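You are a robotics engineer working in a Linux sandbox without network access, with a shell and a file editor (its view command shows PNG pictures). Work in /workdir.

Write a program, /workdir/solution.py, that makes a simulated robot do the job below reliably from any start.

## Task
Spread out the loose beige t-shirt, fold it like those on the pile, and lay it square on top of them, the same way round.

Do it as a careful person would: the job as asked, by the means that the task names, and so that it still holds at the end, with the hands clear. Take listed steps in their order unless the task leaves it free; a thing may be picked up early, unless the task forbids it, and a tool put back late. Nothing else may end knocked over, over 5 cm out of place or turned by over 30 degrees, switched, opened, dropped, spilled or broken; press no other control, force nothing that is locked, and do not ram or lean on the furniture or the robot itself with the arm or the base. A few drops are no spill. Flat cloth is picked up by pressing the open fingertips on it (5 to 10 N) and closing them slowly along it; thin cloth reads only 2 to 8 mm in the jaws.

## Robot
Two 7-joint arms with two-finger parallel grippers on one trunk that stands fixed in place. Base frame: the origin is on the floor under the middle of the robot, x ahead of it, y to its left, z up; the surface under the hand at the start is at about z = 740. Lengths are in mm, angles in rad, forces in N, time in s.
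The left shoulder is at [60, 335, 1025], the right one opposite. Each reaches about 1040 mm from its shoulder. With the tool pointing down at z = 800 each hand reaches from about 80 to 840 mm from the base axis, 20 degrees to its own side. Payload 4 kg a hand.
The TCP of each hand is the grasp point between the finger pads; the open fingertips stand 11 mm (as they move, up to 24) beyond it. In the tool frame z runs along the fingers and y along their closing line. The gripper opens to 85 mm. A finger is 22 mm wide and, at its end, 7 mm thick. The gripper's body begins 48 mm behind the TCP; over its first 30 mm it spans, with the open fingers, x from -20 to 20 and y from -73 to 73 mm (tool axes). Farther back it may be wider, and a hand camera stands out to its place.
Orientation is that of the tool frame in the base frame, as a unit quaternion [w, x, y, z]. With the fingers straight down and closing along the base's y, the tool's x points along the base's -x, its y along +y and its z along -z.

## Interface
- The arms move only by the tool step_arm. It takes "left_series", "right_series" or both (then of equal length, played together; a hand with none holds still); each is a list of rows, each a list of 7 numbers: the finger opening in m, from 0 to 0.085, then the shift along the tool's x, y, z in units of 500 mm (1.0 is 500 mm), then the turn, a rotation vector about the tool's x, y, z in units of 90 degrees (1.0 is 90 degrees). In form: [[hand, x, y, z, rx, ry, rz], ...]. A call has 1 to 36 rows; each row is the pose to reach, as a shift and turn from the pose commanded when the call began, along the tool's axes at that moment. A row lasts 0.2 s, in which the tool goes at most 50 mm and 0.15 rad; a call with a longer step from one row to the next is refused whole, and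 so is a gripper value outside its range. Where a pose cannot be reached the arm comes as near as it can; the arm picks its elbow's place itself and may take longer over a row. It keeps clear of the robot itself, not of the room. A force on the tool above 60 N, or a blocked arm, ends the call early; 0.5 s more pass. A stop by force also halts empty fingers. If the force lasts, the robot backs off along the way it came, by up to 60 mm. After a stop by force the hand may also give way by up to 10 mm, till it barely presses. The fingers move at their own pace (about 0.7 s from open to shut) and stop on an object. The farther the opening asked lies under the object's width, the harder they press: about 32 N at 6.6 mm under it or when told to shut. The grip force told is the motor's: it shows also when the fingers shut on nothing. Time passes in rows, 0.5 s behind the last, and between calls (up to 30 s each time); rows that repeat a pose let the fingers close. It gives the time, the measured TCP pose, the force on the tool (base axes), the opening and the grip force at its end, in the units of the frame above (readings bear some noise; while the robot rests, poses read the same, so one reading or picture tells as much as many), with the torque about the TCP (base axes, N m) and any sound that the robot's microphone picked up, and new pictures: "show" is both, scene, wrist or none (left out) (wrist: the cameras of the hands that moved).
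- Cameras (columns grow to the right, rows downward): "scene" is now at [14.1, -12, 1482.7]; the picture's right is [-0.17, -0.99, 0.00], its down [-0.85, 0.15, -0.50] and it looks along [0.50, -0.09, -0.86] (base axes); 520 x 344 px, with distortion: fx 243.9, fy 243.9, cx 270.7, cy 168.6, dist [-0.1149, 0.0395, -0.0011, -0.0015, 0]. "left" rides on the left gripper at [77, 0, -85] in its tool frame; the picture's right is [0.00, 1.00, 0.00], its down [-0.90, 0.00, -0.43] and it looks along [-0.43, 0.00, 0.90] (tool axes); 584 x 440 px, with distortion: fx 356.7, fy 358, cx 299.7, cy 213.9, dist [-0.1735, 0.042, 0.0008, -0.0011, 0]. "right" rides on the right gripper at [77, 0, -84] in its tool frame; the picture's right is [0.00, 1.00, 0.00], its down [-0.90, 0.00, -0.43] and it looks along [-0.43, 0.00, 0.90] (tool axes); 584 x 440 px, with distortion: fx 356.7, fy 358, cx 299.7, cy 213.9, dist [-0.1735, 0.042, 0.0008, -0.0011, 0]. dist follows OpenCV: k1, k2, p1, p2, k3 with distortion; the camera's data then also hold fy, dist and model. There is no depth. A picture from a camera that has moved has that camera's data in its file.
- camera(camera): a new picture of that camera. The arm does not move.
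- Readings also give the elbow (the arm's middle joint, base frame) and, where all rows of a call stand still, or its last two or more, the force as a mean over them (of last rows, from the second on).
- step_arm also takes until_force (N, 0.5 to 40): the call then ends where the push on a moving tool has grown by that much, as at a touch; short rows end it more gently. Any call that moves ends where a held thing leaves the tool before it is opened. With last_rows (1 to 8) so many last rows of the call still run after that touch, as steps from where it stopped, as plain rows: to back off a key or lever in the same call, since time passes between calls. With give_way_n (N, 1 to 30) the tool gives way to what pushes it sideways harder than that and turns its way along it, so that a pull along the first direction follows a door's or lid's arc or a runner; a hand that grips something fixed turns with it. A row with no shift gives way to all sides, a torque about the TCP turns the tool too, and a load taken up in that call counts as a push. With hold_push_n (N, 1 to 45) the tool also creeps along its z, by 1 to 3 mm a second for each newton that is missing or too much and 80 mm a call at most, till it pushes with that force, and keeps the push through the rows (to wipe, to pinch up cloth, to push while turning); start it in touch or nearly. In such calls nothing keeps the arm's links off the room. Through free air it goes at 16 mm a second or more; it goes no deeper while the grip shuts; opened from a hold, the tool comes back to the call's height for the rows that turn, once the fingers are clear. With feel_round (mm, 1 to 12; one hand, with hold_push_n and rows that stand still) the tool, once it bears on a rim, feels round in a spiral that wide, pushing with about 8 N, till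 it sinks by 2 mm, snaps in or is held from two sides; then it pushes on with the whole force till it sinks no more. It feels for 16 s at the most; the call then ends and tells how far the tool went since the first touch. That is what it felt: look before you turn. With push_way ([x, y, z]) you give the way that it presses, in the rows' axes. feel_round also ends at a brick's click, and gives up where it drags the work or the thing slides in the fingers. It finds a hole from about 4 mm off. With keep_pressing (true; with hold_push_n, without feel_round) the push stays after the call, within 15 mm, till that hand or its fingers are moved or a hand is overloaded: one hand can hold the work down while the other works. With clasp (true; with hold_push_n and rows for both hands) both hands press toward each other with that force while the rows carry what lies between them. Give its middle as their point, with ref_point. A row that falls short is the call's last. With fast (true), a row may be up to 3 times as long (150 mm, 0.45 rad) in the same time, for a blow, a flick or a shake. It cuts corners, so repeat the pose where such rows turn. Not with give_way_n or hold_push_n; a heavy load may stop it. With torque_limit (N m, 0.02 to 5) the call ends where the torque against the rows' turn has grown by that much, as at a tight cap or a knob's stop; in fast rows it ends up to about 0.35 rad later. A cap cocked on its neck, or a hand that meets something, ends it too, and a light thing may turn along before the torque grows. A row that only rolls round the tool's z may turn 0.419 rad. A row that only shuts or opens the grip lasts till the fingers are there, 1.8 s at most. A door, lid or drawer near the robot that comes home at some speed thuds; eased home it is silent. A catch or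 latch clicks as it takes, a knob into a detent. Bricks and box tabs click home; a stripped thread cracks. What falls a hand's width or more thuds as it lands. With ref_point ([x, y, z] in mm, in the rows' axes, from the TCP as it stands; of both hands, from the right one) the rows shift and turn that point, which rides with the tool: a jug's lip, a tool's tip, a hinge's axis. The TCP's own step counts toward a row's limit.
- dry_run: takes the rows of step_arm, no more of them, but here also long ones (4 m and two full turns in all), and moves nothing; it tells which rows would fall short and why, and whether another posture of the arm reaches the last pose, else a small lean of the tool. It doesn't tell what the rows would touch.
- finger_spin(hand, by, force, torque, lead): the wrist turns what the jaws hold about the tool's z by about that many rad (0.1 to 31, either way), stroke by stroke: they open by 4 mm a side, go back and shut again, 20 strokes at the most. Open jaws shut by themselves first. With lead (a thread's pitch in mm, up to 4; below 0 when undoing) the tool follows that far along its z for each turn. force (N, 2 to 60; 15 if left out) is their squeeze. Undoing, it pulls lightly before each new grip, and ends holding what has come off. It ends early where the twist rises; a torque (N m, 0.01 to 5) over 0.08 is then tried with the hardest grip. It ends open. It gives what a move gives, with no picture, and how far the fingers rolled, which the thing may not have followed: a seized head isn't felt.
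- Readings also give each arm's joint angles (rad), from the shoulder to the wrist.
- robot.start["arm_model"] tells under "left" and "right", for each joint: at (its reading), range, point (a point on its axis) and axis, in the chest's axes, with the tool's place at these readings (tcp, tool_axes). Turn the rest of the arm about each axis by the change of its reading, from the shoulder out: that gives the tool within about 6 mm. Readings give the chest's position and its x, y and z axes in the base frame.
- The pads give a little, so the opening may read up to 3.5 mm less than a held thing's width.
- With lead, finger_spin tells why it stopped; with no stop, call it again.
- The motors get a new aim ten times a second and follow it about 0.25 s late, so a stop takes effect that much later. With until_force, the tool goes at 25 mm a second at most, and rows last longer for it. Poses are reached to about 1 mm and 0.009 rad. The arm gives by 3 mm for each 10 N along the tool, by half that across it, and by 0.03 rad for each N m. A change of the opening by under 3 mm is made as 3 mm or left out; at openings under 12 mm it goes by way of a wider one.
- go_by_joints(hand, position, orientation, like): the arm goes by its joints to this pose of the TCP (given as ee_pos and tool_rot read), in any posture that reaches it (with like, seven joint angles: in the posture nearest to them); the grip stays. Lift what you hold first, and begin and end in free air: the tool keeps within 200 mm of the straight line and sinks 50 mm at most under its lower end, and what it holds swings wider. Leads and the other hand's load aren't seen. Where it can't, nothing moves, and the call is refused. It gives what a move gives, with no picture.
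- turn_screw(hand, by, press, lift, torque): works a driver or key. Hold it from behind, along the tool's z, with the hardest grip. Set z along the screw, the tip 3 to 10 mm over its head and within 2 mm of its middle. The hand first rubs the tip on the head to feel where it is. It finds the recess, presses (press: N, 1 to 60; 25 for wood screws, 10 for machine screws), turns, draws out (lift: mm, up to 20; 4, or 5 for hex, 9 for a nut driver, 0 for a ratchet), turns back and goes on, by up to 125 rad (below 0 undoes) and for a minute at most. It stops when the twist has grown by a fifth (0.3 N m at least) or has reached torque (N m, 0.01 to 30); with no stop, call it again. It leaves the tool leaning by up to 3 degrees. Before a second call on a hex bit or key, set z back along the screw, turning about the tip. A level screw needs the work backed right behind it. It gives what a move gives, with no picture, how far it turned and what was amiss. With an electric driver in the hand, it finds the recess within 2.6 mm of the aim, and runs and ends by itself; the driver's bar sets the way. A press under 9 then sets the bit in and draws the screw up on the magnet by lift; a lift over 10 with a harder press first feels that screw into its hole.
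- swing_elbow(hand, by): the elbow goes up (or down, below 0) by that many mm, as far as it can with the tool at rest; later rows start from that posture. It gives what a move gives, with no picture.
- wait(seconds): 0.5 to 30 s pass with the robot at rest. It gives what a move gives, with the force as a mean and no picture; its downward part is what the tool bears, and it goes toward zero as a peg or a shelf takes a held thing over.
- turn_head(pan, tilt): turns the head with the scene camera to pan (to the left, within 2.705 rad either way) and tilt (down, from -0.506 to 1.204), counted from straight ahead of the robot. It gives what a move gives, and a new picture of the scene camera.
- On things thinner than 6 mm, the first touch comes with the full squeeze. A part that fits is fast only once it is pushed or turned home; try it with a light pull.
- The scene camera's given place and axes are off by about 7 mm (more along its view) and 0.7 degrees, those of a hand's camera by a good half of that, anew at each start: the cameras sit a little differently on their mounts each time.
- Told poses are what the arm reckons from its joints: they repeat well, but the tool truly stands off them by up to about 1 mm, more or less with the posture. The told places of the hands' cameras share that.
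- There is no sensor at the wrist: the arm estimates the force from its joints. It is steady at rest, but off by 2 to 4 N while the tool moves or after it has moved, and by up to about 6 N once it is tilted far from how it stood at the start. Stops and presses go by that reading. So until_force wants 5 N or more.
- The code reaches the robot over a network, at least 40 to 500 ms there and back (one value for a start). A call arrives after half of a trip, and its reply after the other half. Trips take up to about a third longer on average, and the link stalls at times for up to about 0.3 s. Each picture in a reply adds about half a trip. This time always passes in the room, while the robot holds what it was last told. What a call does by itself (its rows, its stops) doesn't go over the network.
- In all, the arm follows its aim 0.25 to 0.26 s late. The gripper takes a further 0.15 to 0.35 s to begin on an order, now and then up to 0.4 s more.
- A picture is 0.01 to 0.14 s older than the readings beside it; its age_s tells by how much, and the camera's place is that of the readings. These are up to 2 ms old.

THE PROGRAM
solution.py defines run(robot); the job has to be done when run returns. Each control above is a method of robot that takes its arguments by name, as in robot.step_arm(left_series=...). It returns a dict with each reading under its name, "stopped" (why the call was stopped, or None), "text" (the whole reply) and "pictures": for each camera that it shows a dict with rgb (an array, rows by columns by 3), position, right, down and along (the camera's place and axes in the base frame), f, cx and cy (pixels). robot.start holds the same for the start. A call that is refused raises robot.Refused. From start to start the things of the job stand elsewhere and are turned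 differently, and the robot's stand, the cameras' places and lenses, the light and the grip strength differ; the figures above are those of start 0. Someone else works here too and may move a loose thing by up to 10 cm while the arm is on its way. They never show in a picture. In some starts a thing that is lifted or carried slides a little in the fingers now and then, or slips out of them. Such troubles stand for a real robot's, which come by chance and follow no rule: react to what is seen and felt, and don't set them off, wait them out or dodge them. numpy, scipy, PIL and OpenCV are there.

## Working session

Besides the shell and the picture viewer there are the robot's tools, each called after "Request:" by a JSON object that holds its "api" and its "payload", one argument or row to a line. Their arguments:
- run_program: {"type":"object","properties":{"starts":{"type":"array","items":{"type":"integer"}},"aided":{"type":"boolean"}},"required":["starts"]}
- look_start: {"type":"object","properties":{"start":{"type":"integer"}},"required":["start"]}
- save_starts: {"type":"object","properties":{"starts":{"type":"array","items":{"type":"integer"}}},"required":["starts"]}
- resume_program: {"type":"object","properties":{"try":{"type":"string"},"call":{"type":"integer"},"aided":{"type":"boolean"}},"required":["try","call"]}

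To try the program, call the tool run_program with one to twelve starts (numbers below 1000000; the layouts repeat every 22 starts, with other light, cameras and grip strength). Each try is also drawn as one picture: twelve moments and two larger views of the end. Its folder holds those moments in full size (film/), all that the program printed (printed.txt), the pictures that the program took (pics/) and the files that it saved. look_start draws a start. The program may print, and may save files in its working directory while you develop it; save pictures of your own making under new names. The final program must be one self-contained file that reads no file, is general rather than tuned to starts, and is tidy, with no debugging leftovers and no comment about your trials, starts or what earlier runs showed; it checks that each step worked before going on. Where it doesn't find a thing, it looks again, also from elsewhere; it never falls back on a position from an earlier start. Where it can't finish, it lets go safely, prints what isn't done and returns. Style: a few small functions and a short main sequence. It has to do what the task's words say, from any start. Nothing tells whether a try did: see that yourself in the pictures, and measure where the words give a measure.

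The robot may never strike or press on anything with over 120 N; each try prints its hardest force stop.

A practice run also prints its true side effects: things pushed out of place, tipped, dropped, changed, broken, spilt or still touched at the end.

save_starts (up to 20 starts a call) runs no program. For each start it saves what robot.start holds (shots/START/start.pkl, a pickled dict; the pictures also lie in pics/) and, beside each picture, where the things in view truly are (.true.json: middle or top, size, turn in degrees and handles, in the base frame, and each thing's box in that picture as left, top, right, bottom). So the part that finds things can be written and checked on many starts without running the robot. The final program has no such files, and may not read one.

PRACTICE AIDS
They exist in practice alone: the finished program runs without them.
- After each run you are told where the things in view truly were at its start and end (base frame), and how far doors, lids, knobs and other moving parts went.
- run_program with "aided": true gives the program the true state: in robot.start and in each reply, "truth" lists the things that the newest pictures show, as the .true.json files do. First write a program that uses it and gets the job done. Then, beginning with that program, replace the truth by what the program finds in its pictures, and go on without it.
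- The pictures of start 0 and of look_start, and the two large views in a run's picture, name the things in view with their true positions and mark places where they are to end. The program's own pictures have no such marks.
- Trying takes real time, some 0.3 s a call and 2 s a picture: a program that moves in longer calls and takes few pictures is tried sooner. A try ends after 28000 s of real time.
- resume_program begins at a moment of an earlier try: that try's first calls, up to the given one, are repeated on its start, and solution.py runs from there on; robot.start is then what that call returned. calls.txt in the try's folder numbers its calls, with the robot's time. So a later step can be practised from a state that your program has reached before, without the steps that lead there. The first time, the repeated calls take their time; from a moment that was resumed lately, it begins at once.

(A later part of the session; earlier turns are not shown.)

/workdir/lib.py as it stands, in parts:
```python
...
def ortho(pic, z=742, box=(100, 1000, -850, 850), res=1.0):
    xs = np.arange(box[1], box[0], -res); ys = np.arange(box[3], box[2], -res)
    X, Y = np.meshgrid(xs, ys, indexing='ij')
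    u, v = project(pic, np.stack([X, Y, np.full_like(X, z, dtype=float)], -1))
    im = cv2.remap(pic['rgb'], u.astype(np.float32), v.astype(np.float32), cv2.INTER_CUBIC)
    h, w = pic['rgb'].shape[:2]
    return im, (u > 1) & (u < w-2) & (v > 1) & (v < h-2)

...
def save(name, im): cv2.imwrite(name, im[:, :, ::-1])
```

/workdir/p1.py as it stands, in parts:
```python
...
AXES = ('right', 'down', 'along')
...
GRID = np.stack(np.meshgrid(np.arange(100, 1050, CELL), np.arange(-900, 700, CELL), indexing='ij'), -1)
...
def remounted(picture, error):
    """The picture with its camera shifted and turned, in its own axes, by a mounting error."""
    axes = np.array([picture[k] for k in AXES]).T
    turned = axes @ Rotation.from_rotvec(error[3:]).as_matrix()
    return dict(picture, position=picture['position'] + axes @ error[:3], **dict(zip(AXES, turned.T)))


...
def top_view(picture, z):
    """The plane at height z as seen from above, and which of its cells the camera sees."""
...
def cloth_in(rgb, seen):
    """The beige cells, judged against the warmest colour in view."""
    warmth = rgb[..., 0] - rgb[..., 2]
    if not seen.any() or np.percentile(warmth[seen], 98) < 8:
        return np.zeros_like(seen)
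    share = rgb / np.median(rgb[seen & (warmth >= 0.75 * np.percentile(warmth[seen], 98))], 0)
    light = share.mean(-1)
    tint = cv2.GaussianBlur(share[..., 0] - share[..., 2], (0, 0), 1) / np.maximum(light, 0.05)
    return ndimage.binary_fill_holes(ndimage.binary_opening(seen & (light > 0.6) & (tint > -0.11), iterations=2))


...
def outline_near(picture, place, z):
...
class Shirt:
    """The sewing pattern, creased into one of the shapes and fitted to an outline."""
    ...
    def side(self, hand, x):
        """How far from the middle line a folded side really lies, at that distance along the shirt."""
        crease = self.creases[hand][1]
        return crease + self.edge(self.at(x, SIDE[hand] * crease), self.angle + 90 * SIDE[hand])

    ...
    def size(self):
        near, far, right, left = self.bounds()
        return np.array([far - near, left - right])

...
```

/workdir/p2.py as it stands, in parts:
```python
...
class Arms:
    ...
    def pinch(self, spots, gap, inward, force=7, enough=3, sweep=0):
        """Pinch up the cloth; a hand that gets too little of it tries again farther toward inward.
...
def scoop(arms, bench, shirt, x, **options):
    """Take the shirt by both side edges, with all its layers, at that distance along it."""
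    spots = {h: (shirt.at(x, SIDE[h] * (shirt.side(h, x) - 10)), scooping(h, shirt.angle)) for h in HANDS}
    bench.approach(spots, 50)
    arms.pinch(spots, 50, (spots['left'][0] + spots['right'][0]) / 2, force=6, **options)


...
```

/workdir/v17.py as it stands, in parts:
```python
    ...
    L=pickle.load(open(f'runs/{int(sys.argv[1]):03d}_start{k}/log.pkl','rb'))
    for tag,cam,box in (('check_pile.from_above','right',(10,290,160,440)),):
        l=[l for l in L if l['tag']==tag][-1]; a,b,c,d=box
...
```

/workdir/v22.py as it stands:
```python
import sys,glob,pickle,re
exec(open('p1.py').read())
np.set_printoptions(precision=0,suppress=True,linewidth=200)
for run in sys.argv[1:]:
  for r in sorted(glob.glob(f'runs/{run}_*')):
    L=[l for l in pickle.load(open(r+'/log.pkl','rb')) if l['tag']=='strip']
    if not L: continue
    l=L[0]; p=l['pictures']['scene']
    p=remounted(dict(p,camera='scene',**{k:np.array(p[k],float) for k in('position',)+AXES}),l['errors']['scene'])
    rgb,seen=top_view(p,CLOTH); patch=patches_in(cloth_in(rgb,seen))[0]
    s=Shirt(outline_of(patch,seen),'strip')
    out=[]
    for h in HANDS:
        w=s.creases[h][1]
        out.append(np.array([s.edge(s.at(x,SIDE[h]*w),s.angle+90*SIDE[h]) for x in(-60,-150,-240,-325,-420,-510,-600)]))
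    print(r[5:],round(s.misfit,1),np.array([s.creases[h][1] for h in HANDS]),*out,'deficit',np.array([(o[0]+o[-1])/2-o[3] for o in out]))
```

View /workdir/pics/s.png

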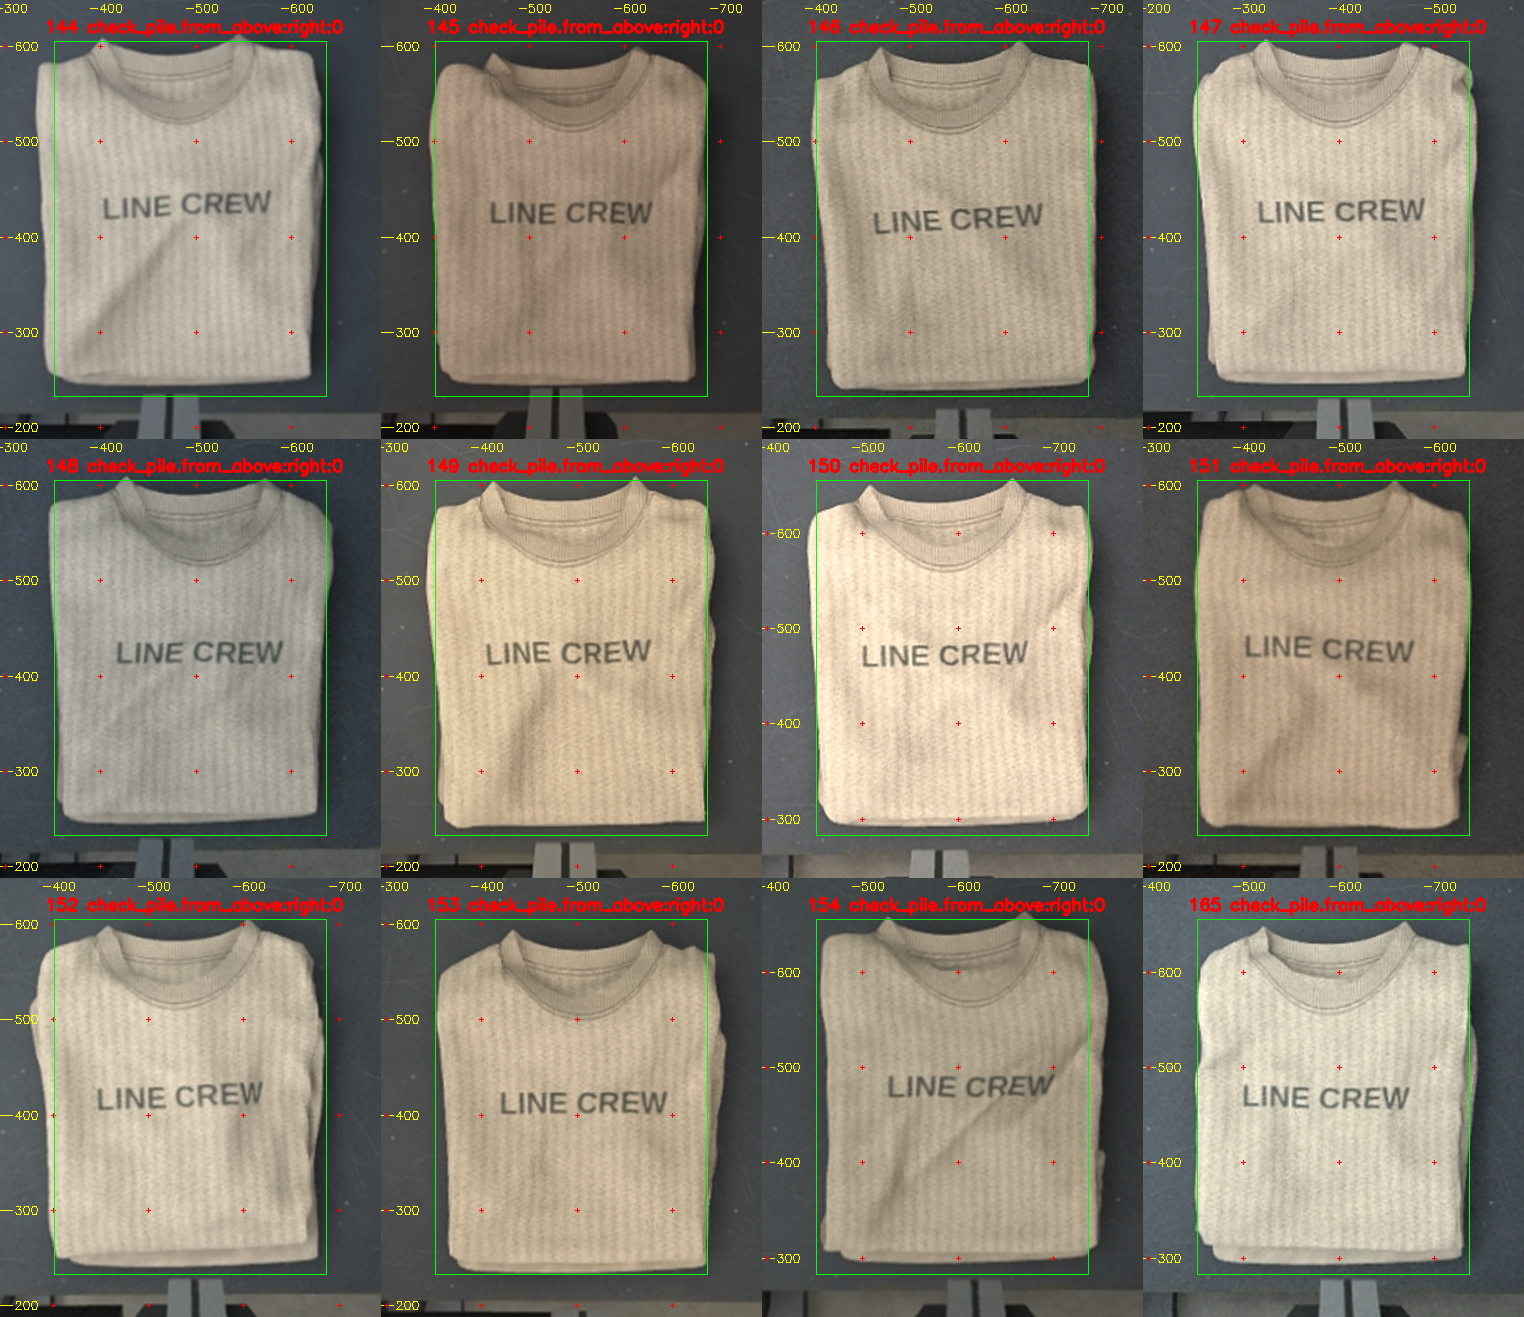

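```bash
cd /workdir && cat > v23.py <<'E'
import sys,glob,pickle,re
exec(open('p1.py').read())
np.set_printoptions(precision=0,suppress=True,linewidth=200)
def pic(l,cam,err):
    p=l['pictures'][cam]; return remounted(dict(p,camera=cam,**{k:np.array(p[k],float) for k in('position',)+AXES}),err[cam])
for run in sys.argv[1:]:
  for r in sorted(glob.glob(f'runs/{run}_*')):
    A=pickle.load(open(r+'/log.pkl','rb')); err=[l for l in A if 'errors' in l][0]['errors']
    F=[l for l in A if l['tag']=='lay_on_pile.from_above']
    if len(F)<2: continue
    T=open(r+'/log.txt').read()
    def at(l): p=l['pictures']['right']['position']; return np.array([p[0]+100,p[1]])
    pile=Shirt(outline_near(pic(F[0],'right',err),at(F[0]),770),'folded')
    s=Shirt(outline_near(pic(F[1],'right',err),at(F[1]),752),'folded')
    g=' '.join(re.findall(r' g(1?\d\.\d)',' '.join(l for l in T.split('\n') if 'lay_on_pile.scoop.pinch.grip' in l)))
    h=[l for l in T.split('\n') if 'fold_in_half.shift' in l][0]; a=np.array([list(map(int,v)) for v in re.findall(r'[lr]:\[(-?\d+), (-?\d+), (-?\d+)\] F\[(-?\d+), (-?\d+)',h)])
    print(r[5:],'pile',pile.size(),'shirt',s.size(),round(s.misfit,1),'collar off',round((s.creases['right'][1]-s.creases['left'][1])/2),'widths',np.array([s.side('left',x)+s.side('right',x) for x in(-40,-100,-200,-310)]),'half d',a[0,1]-a[1,1],a[:,4],'gaps',g)
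E
python v23.py 033 034; python v22.py 034;  python tg.py 34 "lay_on_pile.carry:scene:0" raw 1.2 4
```

```text
033_start132 pile [356. 276.] shirt [361. 275.] 3.6 collar off 2 widths [277. 290. 274. 266.] half d 236 [0 1] gaps 8.5 8.5
033_start133 pile [356. 277.] shirt [356. 276.] 3.8 collar off -11 widths [280. 288. 274. 268.] half d 237 [-3  0] gaps 9.2 9.2
033_start134 pile [356. 277.] shirt [369. 278.] 3.0 collar off 3 widths [280. 284. 276. 272.] half d 235 [-4  2] gaps 7.4 11.3
033_start135 pile [356. 277.] shirt [351. 282.] 6.8 collar off 3 widths [283. 302. 284. 254.] half d 223 [1 0] gaps 6.0 7.6
033_start136 pile [356. 277.] shirt [362. 275.] 3.4 collar off -6 widths [284. 288. 276. 268.] half d 235 [-2  1] gaps 8.4 8.8
033_start137 pile [354. 276.] shirt [361. 268.] 4.0 collar off -8 widths [278. 281. 264. 260.] half d 235 [-3  4] gaps 9.2 10.5
033_start138 pile [357. 277.] shirt [368. 281.] 3.6 collar off 6 widths [280. 288. 284. 274.] half d 242 [-1  1] gaps 9.6 10.4
033_start139 pile [357. 278.] shirt [371. 283.] 3.5 collar off -5 widths [290. 296. 280. 276.] half d 240 [0 1] gaps 10.4 7.5
033_start140 pile [355. 276.] shirt [360. 286.] 3.9 collar off -7 widths [298. 296. 284. 276.] half d 238 [-2  1] gaps 10.8 9.2
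033_start141 pile [355. 277.] shirt [360. 284.] 3.9 collar off -3 widths [292. 294. 280. 272.] half d 237 [0 1] gaps 11.2 8.8
033_start142 pile [355. 276.] shirt [365. 272.] 3.2 collar off 5 widths [276. 284. 270. 262.] half d 236 [-2  4] gaps 8.1 4.7 8.1 8.1 7.5
033_start143 pile [355. 275.] shirt [336. 271.] 6.8 collar off -2 widths [274. 275. 275. 244.] half d 206 [-1  0] gaps 9.2 6.1 5.1 6.5
034_start144 pile [356. 276.] shirt [363. 285.] 3.9 collar off 4 widths [286. 294. 286. 272.] half d 244 [-3  2] gaps 9.7 9.2
034_start145 pile [354. 275.] shirt [361. 277.] 4.2 collar off -3 widths [278. 290. 278. 266.] half d 238 [-3  4] gaps 8.8 10.5
034_start146 pile [355. 277.] shirt [359. 282.] 2.7 collar off 0 widths [288. 290. 280. 278.] half d 240 [2 2] gaps 8.8 10.4
034_start147 pile [356. 276.] shirt [357. 278.] 3.6 collar off -1 widths [280. 288. 278. 268.] half d 239 [-4  1] gaps 9.2 9.7
034_start148 pile [356. 276.] shirt [360. 277.] 3.6 collar off -6 widths [285. 289. 275. 267.] half d 242 [-1  4] gaps 8.1 9.2
034_start149 pile [357. 279.] shirt [368. 283.] 3.1 collar off 3 widths [282. 292. 282. 276.] half d 244 [-2  5] gaps 8.5 9.5 8.5 9.2
034_start150 pile [355. 277.] shirt [358. 283.] 3.8 collar off 2 widths [286. 290. 284. 270.] half d 239 [-2  3] gaps 8.3 9.4
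034_start151 pile [355. 276.] shirt [365. 276.] 2.9 collar off 8 widths [278. 284. 272. 270.] half d 239 [-3  1] gaps 9.2 8.3
034_start152 pile [354. 277.] shirt [353. 279.] 5.3 collar off 2 widths [280. 296. 278. 263.] half d 238 [0 0] gaps 11.2 6.3
034_start153 pile [358. 277.] shirt [359. 281.] 4.4 collar off -3 widths [280. 297. 280. 274.] half d 240 [-4  0] gaps 10.4 8.8
034_start154 pile [356. 276.] shirt [363. 284.] 3.0 collar off -1 widths [284. 290. 281. 280.] half d 243 [1 1] gaps 10.5 9.8
034_start165 pile [356. 276.] shirt [348. 282.] 3.0 collar off -1 widths [280. 286. 284. 278.] half d 236 [-2  2] gaps 13.0 11.5
034_start144 3.4 [136. 135.] [ 4.  1. -4. -2. -3.  1.  4.] [ 4.  0. -1. -1. -2. -1.  3.] deficit [6. 4.]
034_start145 4.0 [135. 129.] [-0.  1. -1. -1.  2.  2.  4.] [ 2. -1. -1. -1. -0.  2.  6.] deficit [3. 5.]
034_start146 2.5 [129. 141.] [ 4.  1. -3. -2. -1. -1. -2.] [ 2.  1. -1. -2. -3. -5. -2.] deficit [3. 2.]
034_start147 4.1 [136. 131.] [ 2.  1. -2. -0. -0. -0. -0.] [ 5.  1. -3. -3. -1.  1. -1.] deficit [1. 5.]
034_start148 3.2 [133. 137.] [ 6.  1. -4. -2. -1.  1. -1.] [ 1. -0.  1.  1.  1.  1. -4.] deficit [ 4. -2.]
034_start149 3.1 [137. 136.] [ 2.  1. -2.  1.  3. -1. -1.] [ 5.  1. -2. -4. -4.  1.  4.] deficit [-1.  9.]
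034_start150 5.5 [133. 136.] [  2.   0.  -2.   0.   4.   1. -10.] [11.  3. -3. -7. -9. -4.  6.] deficit [-4. 16.]
034_start151 2.8 [120. 146.] [ 3.  0. -2.  1. -1. -3.  2.] [ 5. -1. -3. -0.  0.  0. -1.] deficit [1. 2.]
034_start152 4.3 [129. 140.] [ 3. -1. -3. -1.  1.  3. -1.] [ 4.  4. -1. -5. -5.  1.  3.] deficit [2. 9.]
034_start153 3.0 [140. 128.] [-0. -1. -2.  3.  2.  1.  0.] [ 5.  1. -3. -5. -2.  1.  6.] deficit [-3. 10.]
034_start154 3.1 [140. 130.] [ 3.  1. -1. -1. -1.  1. -3.] [ 4. -0. -2. -1. -1. -1. -5.] deficit [1. 0.]
034_start165 3.3 [128. 136.] [-1.  0. -0.  3.  2.  1.  3.] [ 2. -1. -2. -3. -3.  2.  5.] deficit [-2.  7.]
```

View /workdir/pics/s.png

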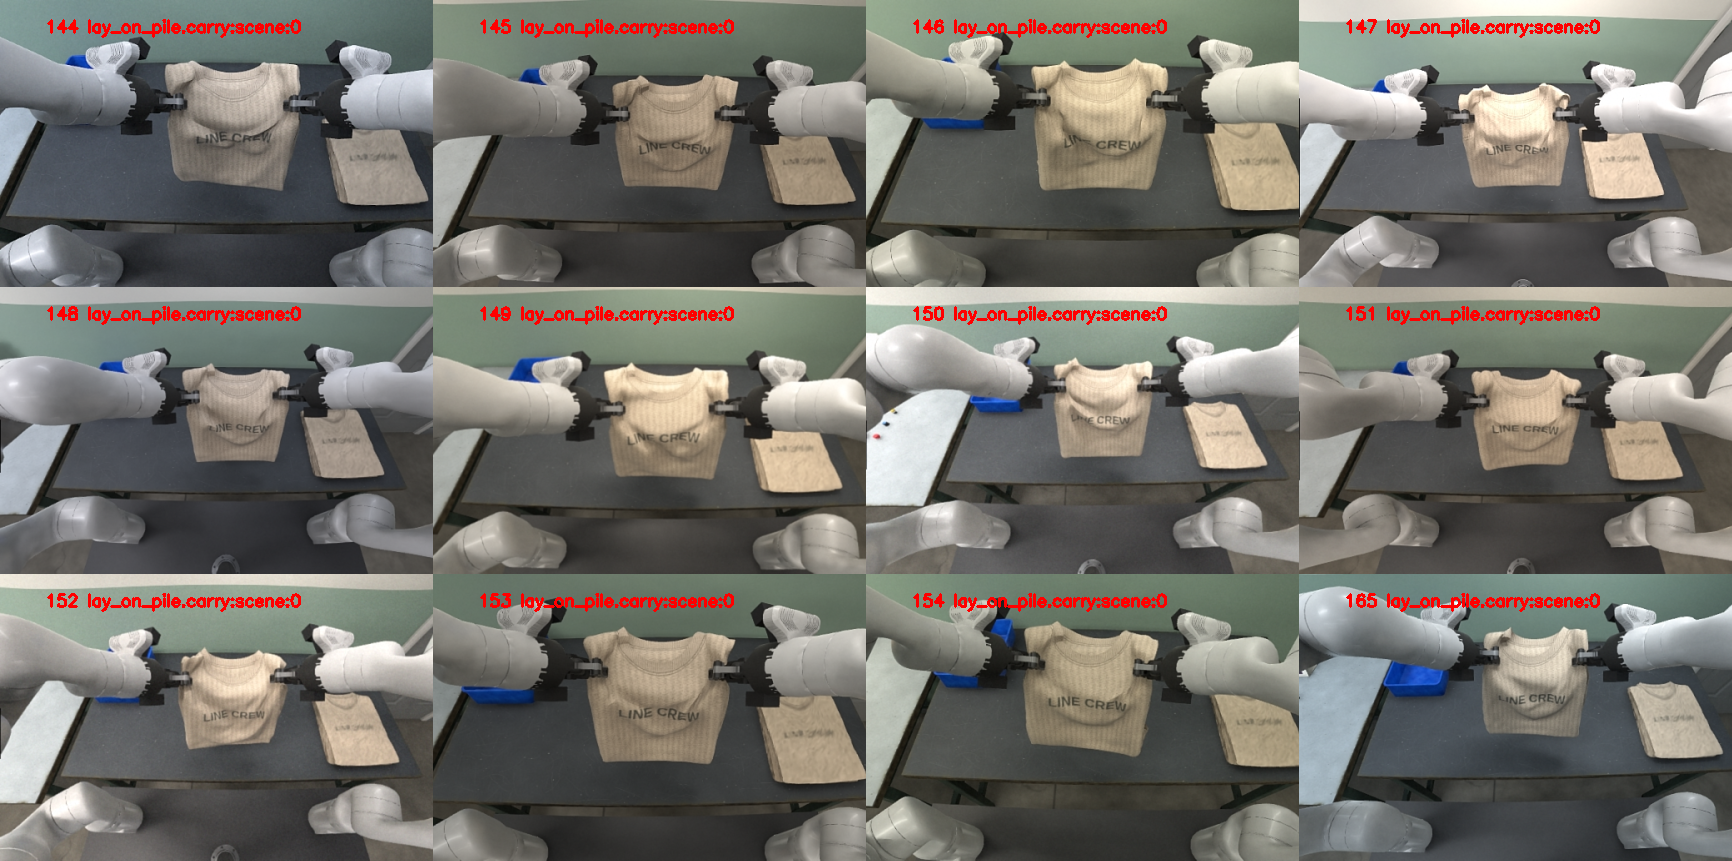

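```bash
cd /workdir && cat > v24.py <<'E'
# before/after comparison of pile top and laid shirt; args: run starts...
import sys,glob,pickle,re
exec(open('p1.py').read())
import lib
PILES=[[469, -594], [419, -444], [419, -494], [469, -494], [419, -494], [419, -494], [419, -494], [419, -494], [419, -494], [419, -394], [419, -494], [469, -594], [419, -494], [419, -544], [419, -544], [419, -394], [419, -494], [419, -494], [469, -594], [419, -494], [419, -544], [419, -494]]
def pic(l,cam,err):
    p=l['pictures'][cam]; return remounted(dict(p,camera=cam,**{k:np.array(p[k],float) for k in('position',)+AXES}),err[cam])
ims=[]
for r in sorted(glob.glob(f'runs/{sys.argv[1]}_*')):
    k=int(r.split('start')[-1])
    if len(sys.argv)>2 and str(k) not in sys.argv[2:]: continue
    A=pickle.load(open(r+'/log.pkl','rb')); err=[l for l in A if 'errors' in l][0]['errors']; c=PILES[k%22]
    box=(c[0]-210,c[0]+210,c[1]-180,c[1]+180)
    a=[l for l in A if l['tag']=='lay_on_pile.from_above'][0]; b=[l for l in A if l['tag']=='check_pile.from_above'][0]
    for l,z in((a,767),(b,787)):
        im=lib.ortho(pic(l,'right',err),z,box,1.0)[0].copy()
        cv2.rectangle(im,(37,24),(323,396),(0,255,0)); cv2.putText(im,str(k),(2,16),0,.55,(255,0,0),2); ims.append(im)
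lib.save('pics/s.png',np.hstack(ims))
E
python v24.py 034 152 165; cat v16.py | head -30
```

```text
import sys,re
from v8 import *
for r in sorted(sum([glob.glob(f'runs/{int(a):03d}_*') for a in sys.argv[1:]],[])):
    L=pickle.load(open(r+'/log.pkl','rb')); E=[l for l in L if 'errors' in l][0]['errors']
    for l in [l for l in L if l['tag']=='lay_on_pile.carry' and 'scene' in l['pictures']][:1]:
        line=[x for x in open(r+'/log.txt') if x.startswith(f"[{l['n']}]")][0]; H=np.array([eval(x) for x in re.findall(r'[lr]:(\[[^]]*\])',line)],float)
        p=remounted(pic(l,'scene'),E['scene']); cloth=cloth_in(*top_view(p,H[0,2]-250)); o=[]
        for inset in (15,25,45):
            e=[]
            for (x,y,z),s in zip(H,(1,-1)):
                c=cloth&(np.abs(GRID-[x,y-s*inset])<[200,4]).all(-1); e.append(int(GRID[c][:,0].min()-x) if c.any() else 999)
            o+=[e]
        print(r[-12:],o)
```

View /workdir/pics/s.png

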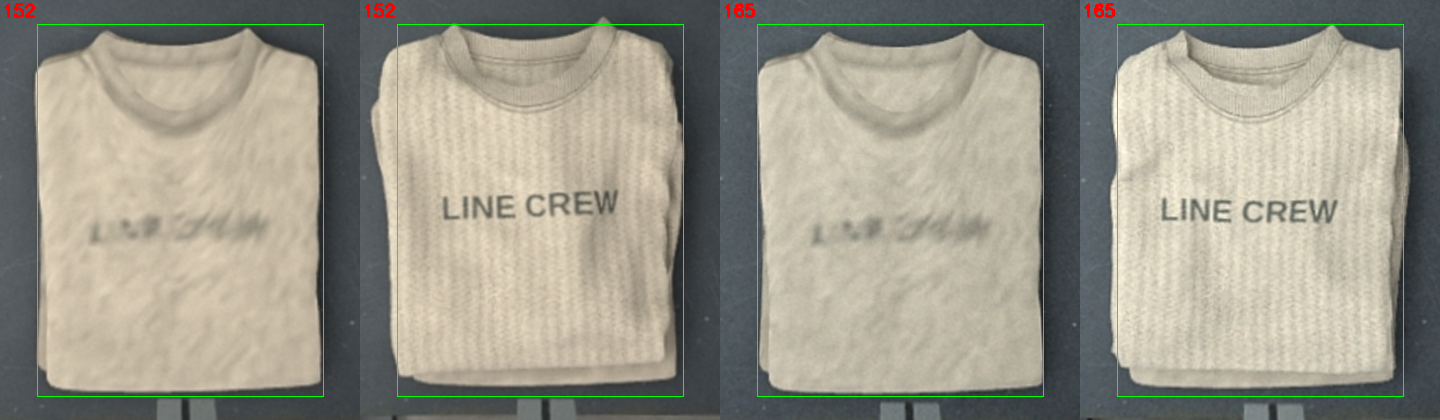

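```bash
cd /workdir && python v16.py 34; python tg.py 34 "lay_on_pile.from_above:right:1" 20,520,-210,210 1.3 6; grep -E "lay_on_pile|SEE folded" runs/034_start152/log.txt | sed 's/J\[[^]]*\]//g' | cut -c1-150
```

```text
034_start144 [[-58, -79], [-58, -77], [-58, -75]]
034_start145 [[-58, -66], [-56, -64], [-56, -62]]
034_start146 [[-80, -78], [-80, -78], [-80, -76]]
034_start147 [[-76, -77], [-74, -77], [-72, -75]]
034_start148 [[-64, -73], [-62, -73], [-62, -73]]
034_start149 [[19, -63], [23, -63], [5, -61]]
034_start150 [[-76, -80], [-76, -80], [-76, -80]]
034_start151 [[-73, -61], [-71, -61], [-67, -61]]
034_start152 [[-70, -58], [-68, -60], [-66, -60]]
034_start153 [[-77, -74], [-75, -74], [-77, -70]]
034_start154 [[-66, -72], [-66, -70], [-66, -66]]
034_start165 [[-54, -70], [-52, -72], [-60, -68]]
SEE folded 5.0 [597.9 -10.1] 1.0 {'left': 138, 'right': 144, 'end': 335} far 900.0 top 764.0 pile [ 422.7 -541.1] [362.1 281.9] 0.8
[110] lay_on_pile.from_above t=290.0 real=2 l:[560, 480, 1120] F[-1, -2, 1] g30.4  r:[360, -542, 1264] F[0, -1, -2] g0.0  
[111] lay_on_pile.from_above t=293.4 real=4 l:[560, 480, 1120] F[-1, -2, 1] g30.4  r:[380, -15, 1259] F[1, 0, -1] g0.0  
[112] lay_on_pile.scoop.approach.hover t=297.2 real=3 l:[526, 133, 814] F[1, 0, 1] g50.5  r:[530, -147, 816] F[0, 0, -2] g49.5  
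[113] lay_on_pile.scoop.pinch.press.hover t=299.7 real=18 l:[522, 130, 779] F[1, -1, -1] g50.5  r:[529, -148, 780] F[2, 0, 0] g49.5  
[114] lay_on_pile.scoop.pinch.press.grip t=301.2 real=17 l:[522, 127, 771] F[1, 0, 4] g50.5  r:[529, -144, 772] F[0, -1, 0] g49.5  
[115] lay_on_pile.scoop.pinch.shift t=302.5 real=13 l:[522, 106, 772] F[2, 0, 0] g50.5  r:[528, -122, 771] F[0, -2, 0] g49.5  
[116] lay_on_pile.scoop.pinch.grip t=308.7 real=94 l:[523, 103, 769] F[2, 0, 5] g26.4  r:[528, -120, 769] F[-2, -2, 4] g26.4  
[117] lay_on_pile.scoop.pinch.grip t=314.4 real=94 l:[523, 102, 772] F[-1, -2, 7] g11.2  r:[529, -118, 767] F[-1, 0, 6] g6.3  
[118] lay_on_pile.carry t=319.0 real=92 l:[338, 105, 1122] F[0, -3, -1] g10.9  r:[346, -128, 1126] F[0, 0, -2] g5.9  
[119] lay_on_pile.carry t=330.6 real=215 l:[510, -418, 817] F[0, -2, 4] g10.9  r:[511, -654, 812] F[0, 1, 3] g6.3  
[120] lay_on_pile.comb_out.grip t=332.8 real=35 l:[510, -418, 818] F[1, -2, 0] g29.7  r:[511, -655, 810] F[-1, 1, 0] g30.4  
[121] lay_on_pile.comb_out.shift t=335.3 real=30 l:[508, -358, 871] F[2, -1, 0] g29.7  r:[512, -714, 870] F[-1, 1, 0] g30.4  
```

View /workdir/pics/s.png

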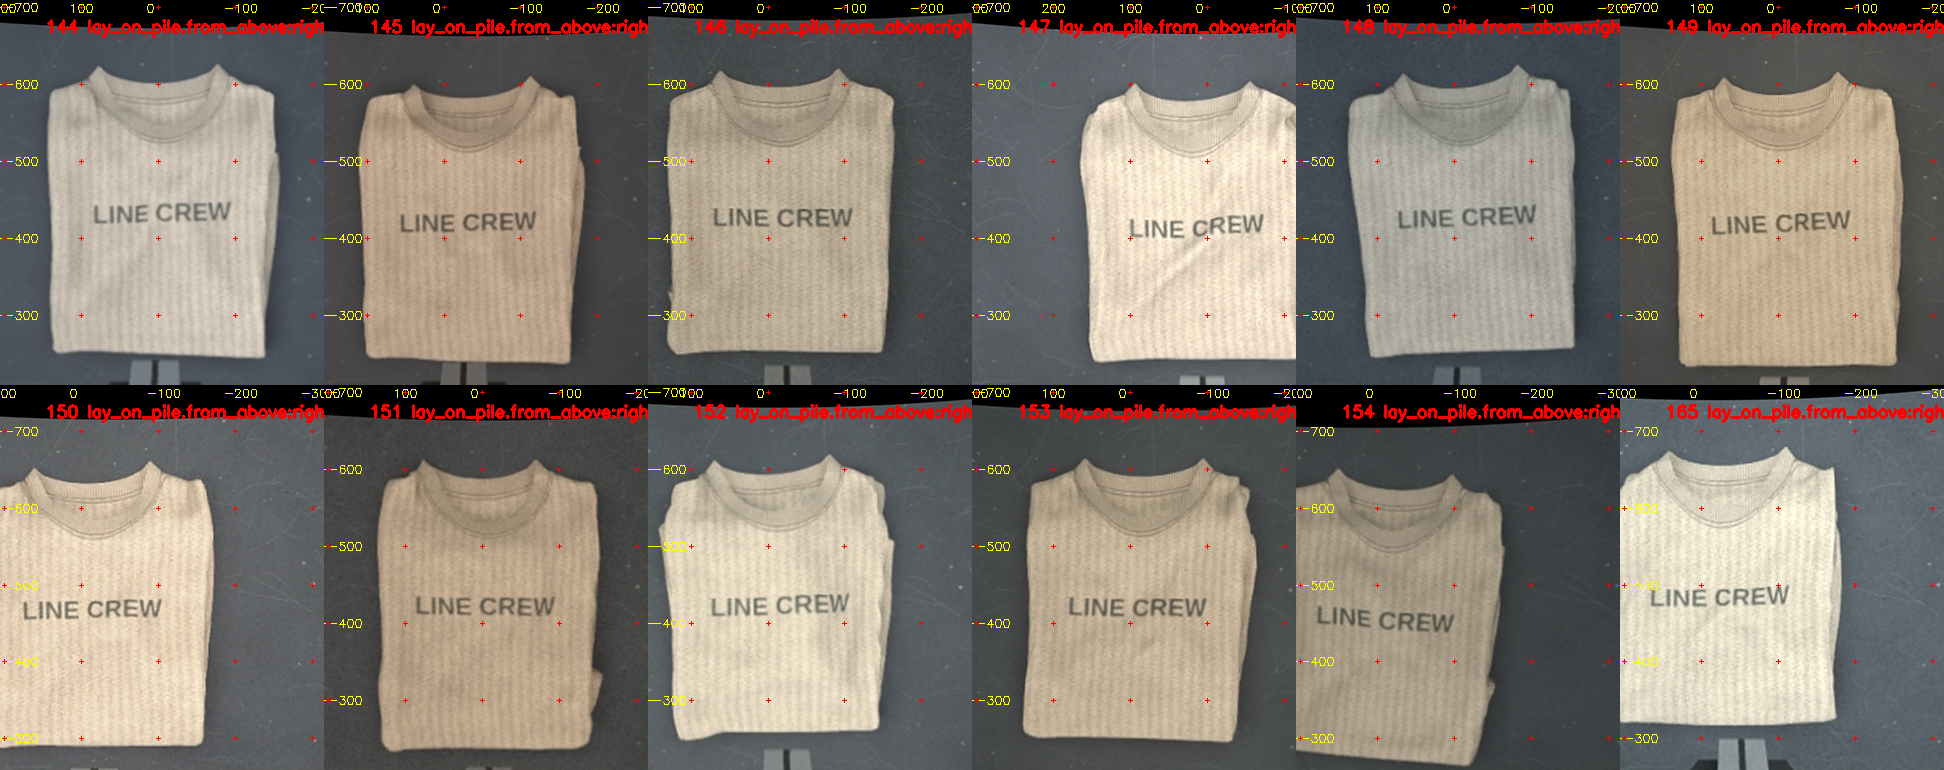

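```bash
cd /workdir && cat > v25.py <<'E'
import sys,glob,pickle,re
src=open('p1.py').read().replace('light > 0.6','light > DIM'); exec(src)
def pic(l,cam,err):
    p=l['pictures'][cam]; return remounted(dict(p,camera=cam,**{k:np.array(p[k],float) for k in('position',)+AXES}),err[cam])
for r in sorted(sum([glob.glob(f'runs/{a}_*') for a in sys.argv[1:]],[])):
    L=pickle.load(open(r+'/log.pkl','rb')); E=[l for l in L if 'errors' in l][0]['errors']
    for l in [l for l in L if l['tag']=='lay_on_pile.carry' and 'scene' in l['pictures']]:
        line=[x for x in open(r+'/log.txt') if x.startswith(f"[{l['n']}]")][0]; H=np.array([eval(x) for x in re.findall(r'[lr]:(\[[^]]*\])',line)],float)
        p=pic(l,'scene',E); tv=top_view(p,H[0,2]-255); o=[]
        for DIM in (0.6,0.45,0.3):
            cloth=cloth_in(*tv); e=[]
            for (x,y,z),s in zip(H,(1,-1)):
                c=cloth&(np.abs(GRID-[x,y-s*15])<[200,4]).all(-1); e.append(int(GRID[c][:,0].min()-x) if c.any() else 999)
            o+=[e]
        if np.ptp(o)>25: print(r[5:],o)
E
python v25.py 027 030 033 034; python - <<'E'
import re,glob
T={132:(464,-597),133:(420,-446),134:(421,-498),135:(463,-501),136:(418,-495),137:(421,-498),138:(421,-498),139:(417,-488),140:(422,-496),141:(421,-393),142:(422,-480),144:(422,-493),145:(420,-546),146:(419,-548),147:(423,-396),148:(420,-499),149:(416,-497),150:(469,-601),151:(415,-494),152:(424,-527),153:(421,-497),154:(472,-597),165:(471,-596)}
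for k,t in T.items():
    L=open(glob.glob(f'runs/03[34]_start{k}')[0]+'/log.txt').read().split('\n')
    l=[x for x in L if 'lay_on_pile.carry' in x][-1]
    a=[list(map(float,v)) for v in re.findall(r'[lr]:\[(-?\d+), (-?\d+), (-?\d+)\] F\[(-?\d+), (-?\d+), (-?\d+)\] g([\d.]+)',l)]
    print(k,'shift',t[1]-(a[0][1]+a[1][1])/2,'z',a[0][2],a[1][2],'Fz',a[0][5],a[1][5],'g',a[0][6],a[1][6])
E
```

```text
027_start56 [[23, -108], [23, -108], [23, -108]]
027_start56 [[26, -114], [26, -116], [26, -116]]
027_start58 [[-17, -37], [-43, -51], [-43, -51]]
027_start60 [[-59, -31], [-61, -45], [-61, -45]]
027_start69 [[-88, 17], [-88, 15], [-88, 15]]
027_start69 [[-52, 48], [-54, 48], [-54, 48]]
027_start69 [[-76, 96], [-76, 94], [-76, -198]]
027_start69 [[-97, -42], [-97, -46], [-97, -198]]
027_start69 [[-97, -52], [-97, -56], [-97, -198]]
027_start69 [[-89, -21], [-89, -21], [-89, -195]]
027_start69 [[999, -32], [999, -32], [999, -32]]
027_start87 [[-36, -74], [-38, -74], [-198, -74]]
027_start87 [[-32, -63], [-32, -65], [-32, -65]]
030_start111 [[-55, -69], [-55, -69], [-195, -199]]
030_start112 [[-63, -48], [-69, -50], [-199, -50]]
030_start114 [[-66, -72], [-68, -74], [-198, -74]]
030_start116 [[-76, -67], [-78, -69], [-198, -69]]
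030_start117 [[-54, -60], [-56, -62], [-198, -198]]
030_start25 [[-62, -48], [-64, -50], [-198, -50]]
030_start27 [[-55, -65], [-57, -65], [-195, -65]]
030_start32 [[-70, -57], [-70, -57], [-198, -199]]
030_start87 [[-54, -78], [-54, -80], [-190, -80]]
033_start132 [[-75, -73], [-75, -75], [-199, -199]]
033_start133 [[-48, -62], [-70, -72], [-194, -72]]
033_start134 [[-69, -61], [-71, -63], [-177, -175]]
033_start135 [[-71, -105], [-75, -107], [-199, -107]]
033_start137 [[-83, -71], [-85, -71], [-191, -193]]
033_start138 [[-82, -75], [-86, -77], [-182, -77]]
033_start139 [[-67, -70], [-67, -70], [-179, -178]]
033_start140 [[-82, -76], [-84, -78], [-192, -78]]
033_start141 [[-78, -71], [-80, -73], [-198, -73]]
033_start142 [[-60, -70], [-60, -70], [-176, -70]]
033_start143 [[-116, -46], [-120, -50], [-198, -198]]
033_start143 [[-88, -74], [-88, -76], [-198, -76]]
034_start144 [[-56, -77], [-56, -77], [-190, -77]]
034_start145 [[-56, -64], [-56, -64], [-184, -182]]
034_start146 [[-78, -76], [-80, -76], [-198, -76]]
034_start147 [[-74, -75], [-74, -75], [-184, -75]]
034_start148 [[-62, -71], [-62, -73], [-190, -199]]
034_start149 [[19, -61], [-55, -65], [-55, -65]]
034_start149 [[-34, -64], [-60, -68], [-60, -68]]
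034_start150 [[-74, -76], [-76, -78], [-198, -198]]
034_start151 [[-71, -59], [-73, -61], [-181, -185]]
034_start152 [[-66, -56], [-68, -58], [-198, -198]]
034_start153 [[-75, -72], [-75, -72], [-199, -198]]
034_start154 [[-64, -70], [-198, -70], [-198, -198]]
132 shift -6.5 z 814.0 817.0 Fz -1.0 4.0 g 7.5 7.5
133 shift -0.5 z 820.0 819.0 Fz 2.0 3.0 g 8.8 8.4
134 shift -7.5 z 813.0 814.0 Fz 0.0 3.0 g 7.0 10.5
135 shift -6.5 z 816.0 816.0 Fz 1.0 2.0 g 5.2 7.1
136 shift -2.5 z 817.0 815.0 Fz 7.0 6.0 g 8.0 8.4
137 shift -4.5 z 818.0 816.0 Fz 0.0 6.0 g 8.8 9.5
138 shift -3.5 z 814.0 814.0 Fz 2.0 4.0 g 8.4 9.6
139 shift 7.5 z 815.0 813.0 Fz 1.0 5.0 g 9.6 7.3
140 shift -4.0 z 815.0 813.0 Fz 2.0 4.0 g 9.6 9.2
141 shift -0.5 z 816.0 816.0 Fz 1.0 2.0 g 10.4 7.6
142 shift 9.5 z 816.0 812.0 Fz 4.0 3.0 g 7.5 6.8
144 shift -1.5 z 814.0 814.0 Fz 3.0 6.0 g 8.4 8.4
145 shift -6.0 z 819.0 818.0 Fz 0.0 0.0 g 8.4 9.2
146 shift -4.5 z 819.0 818.0 Fz 2.0 3.0 g 8.0 10.0
147 shift -5.5 z 819.0 817.0 Fz 3.0 3.0 g 8.4 9.2
148 shift -6.5 z 814.0 815.0 Fz 3.0 3.0 g 7.6 8.5
149 shift -7.5 z 819.0 816.0 Fz 5.0 1.0 g 7.5 8.5
150 shift -13.0 z 813.0 816.0 Fz 3.0 1.0 g 7.2 8.3
151 shift -2.5 z 817.0 814.0 Fz 3.0 6.0 g 8.3 8.0
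152 shift 9.0 z 817.0 812.0 Fz 4.0 3.0 g 10.9 6.3
153 shift 0.5 z 821.0 820.0 Fz -1.0 2.0 g 9.2 8.4
154 shift -3.5 z 813.0 814.0 Fz 1.0 1.0 g 9.8 9.0
165 shift -4.0 z 818.0 820.0 Fz 2.0 0.0 g 10.8 10.4
```

```bash
cd /workdir && sed -i 's/cloth=cloth_in(\*tv); e=\[\]/cloth=patches_in(cloth_in(*tv))[0]; e=[]/; s/(0.6,0.45,0.3)/(0.6,0.5,0.45,0.4)/; s/if np.ptp(o)>25/if np.ptp(o)>30/' v25.py && python v25.py 027 030 033 034
```

```text
027_start56 [[23, -108], [23, -108], [23, -108], [23, -108]]
027_start56 [[26, -114], [26, -116], [26, -116], [26, -116]]
027_start58 [[49, 21], [-41, -51], [-43, -51], [-43, -51]]
027_start69 [[-88, 17], [-88, 15], [-88, 15], [-88, 15]]
027_start69 [[-52, 48], [-52, 48], [-54, 48], [-54, 48]]
027_start69 [[-76, 96], [-76, 94], [-76, 94], [-76, 94]]
027_start69 [[-97, -42], [-97, -46], [-97, -46], [-97, -48]]
027_start69 [[-97, -52], [-97, -54], [-97, -56], [-97, -56]]
027_start69 [[-89, -21], [-89, -21], [-89, -21], [-89, -21]]
027_start69 [[999, -32], [999, -32], [999, -32], [999, -32]]
027_start87 [[-36, -74], [-38, -74], [-38, -74], [-38, -74]]
027_start87 [[-32, -63], [-32, -65], [-32, -65], [-32, -65]]
033_start133 [[82, 66], [-68, -72], [-70, -72], [-70, -72]]
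033_start135 [[-71, -105], [-73, -107], [-75, -107], [-75, -107]]
033_start143 [[-116, -46], [-118, -50], [-120, -50], [-120, -50]]
034_start149 [[19, -61], [-53, -65], [-55, -65], [-55, -65]]
034_start149 [[52, 64], [-60, -68], [-60, -68], [-60, -68]]
034_start165 [[-36, -68], [-58, -70], [-58, -70], [-58, -70]]
```

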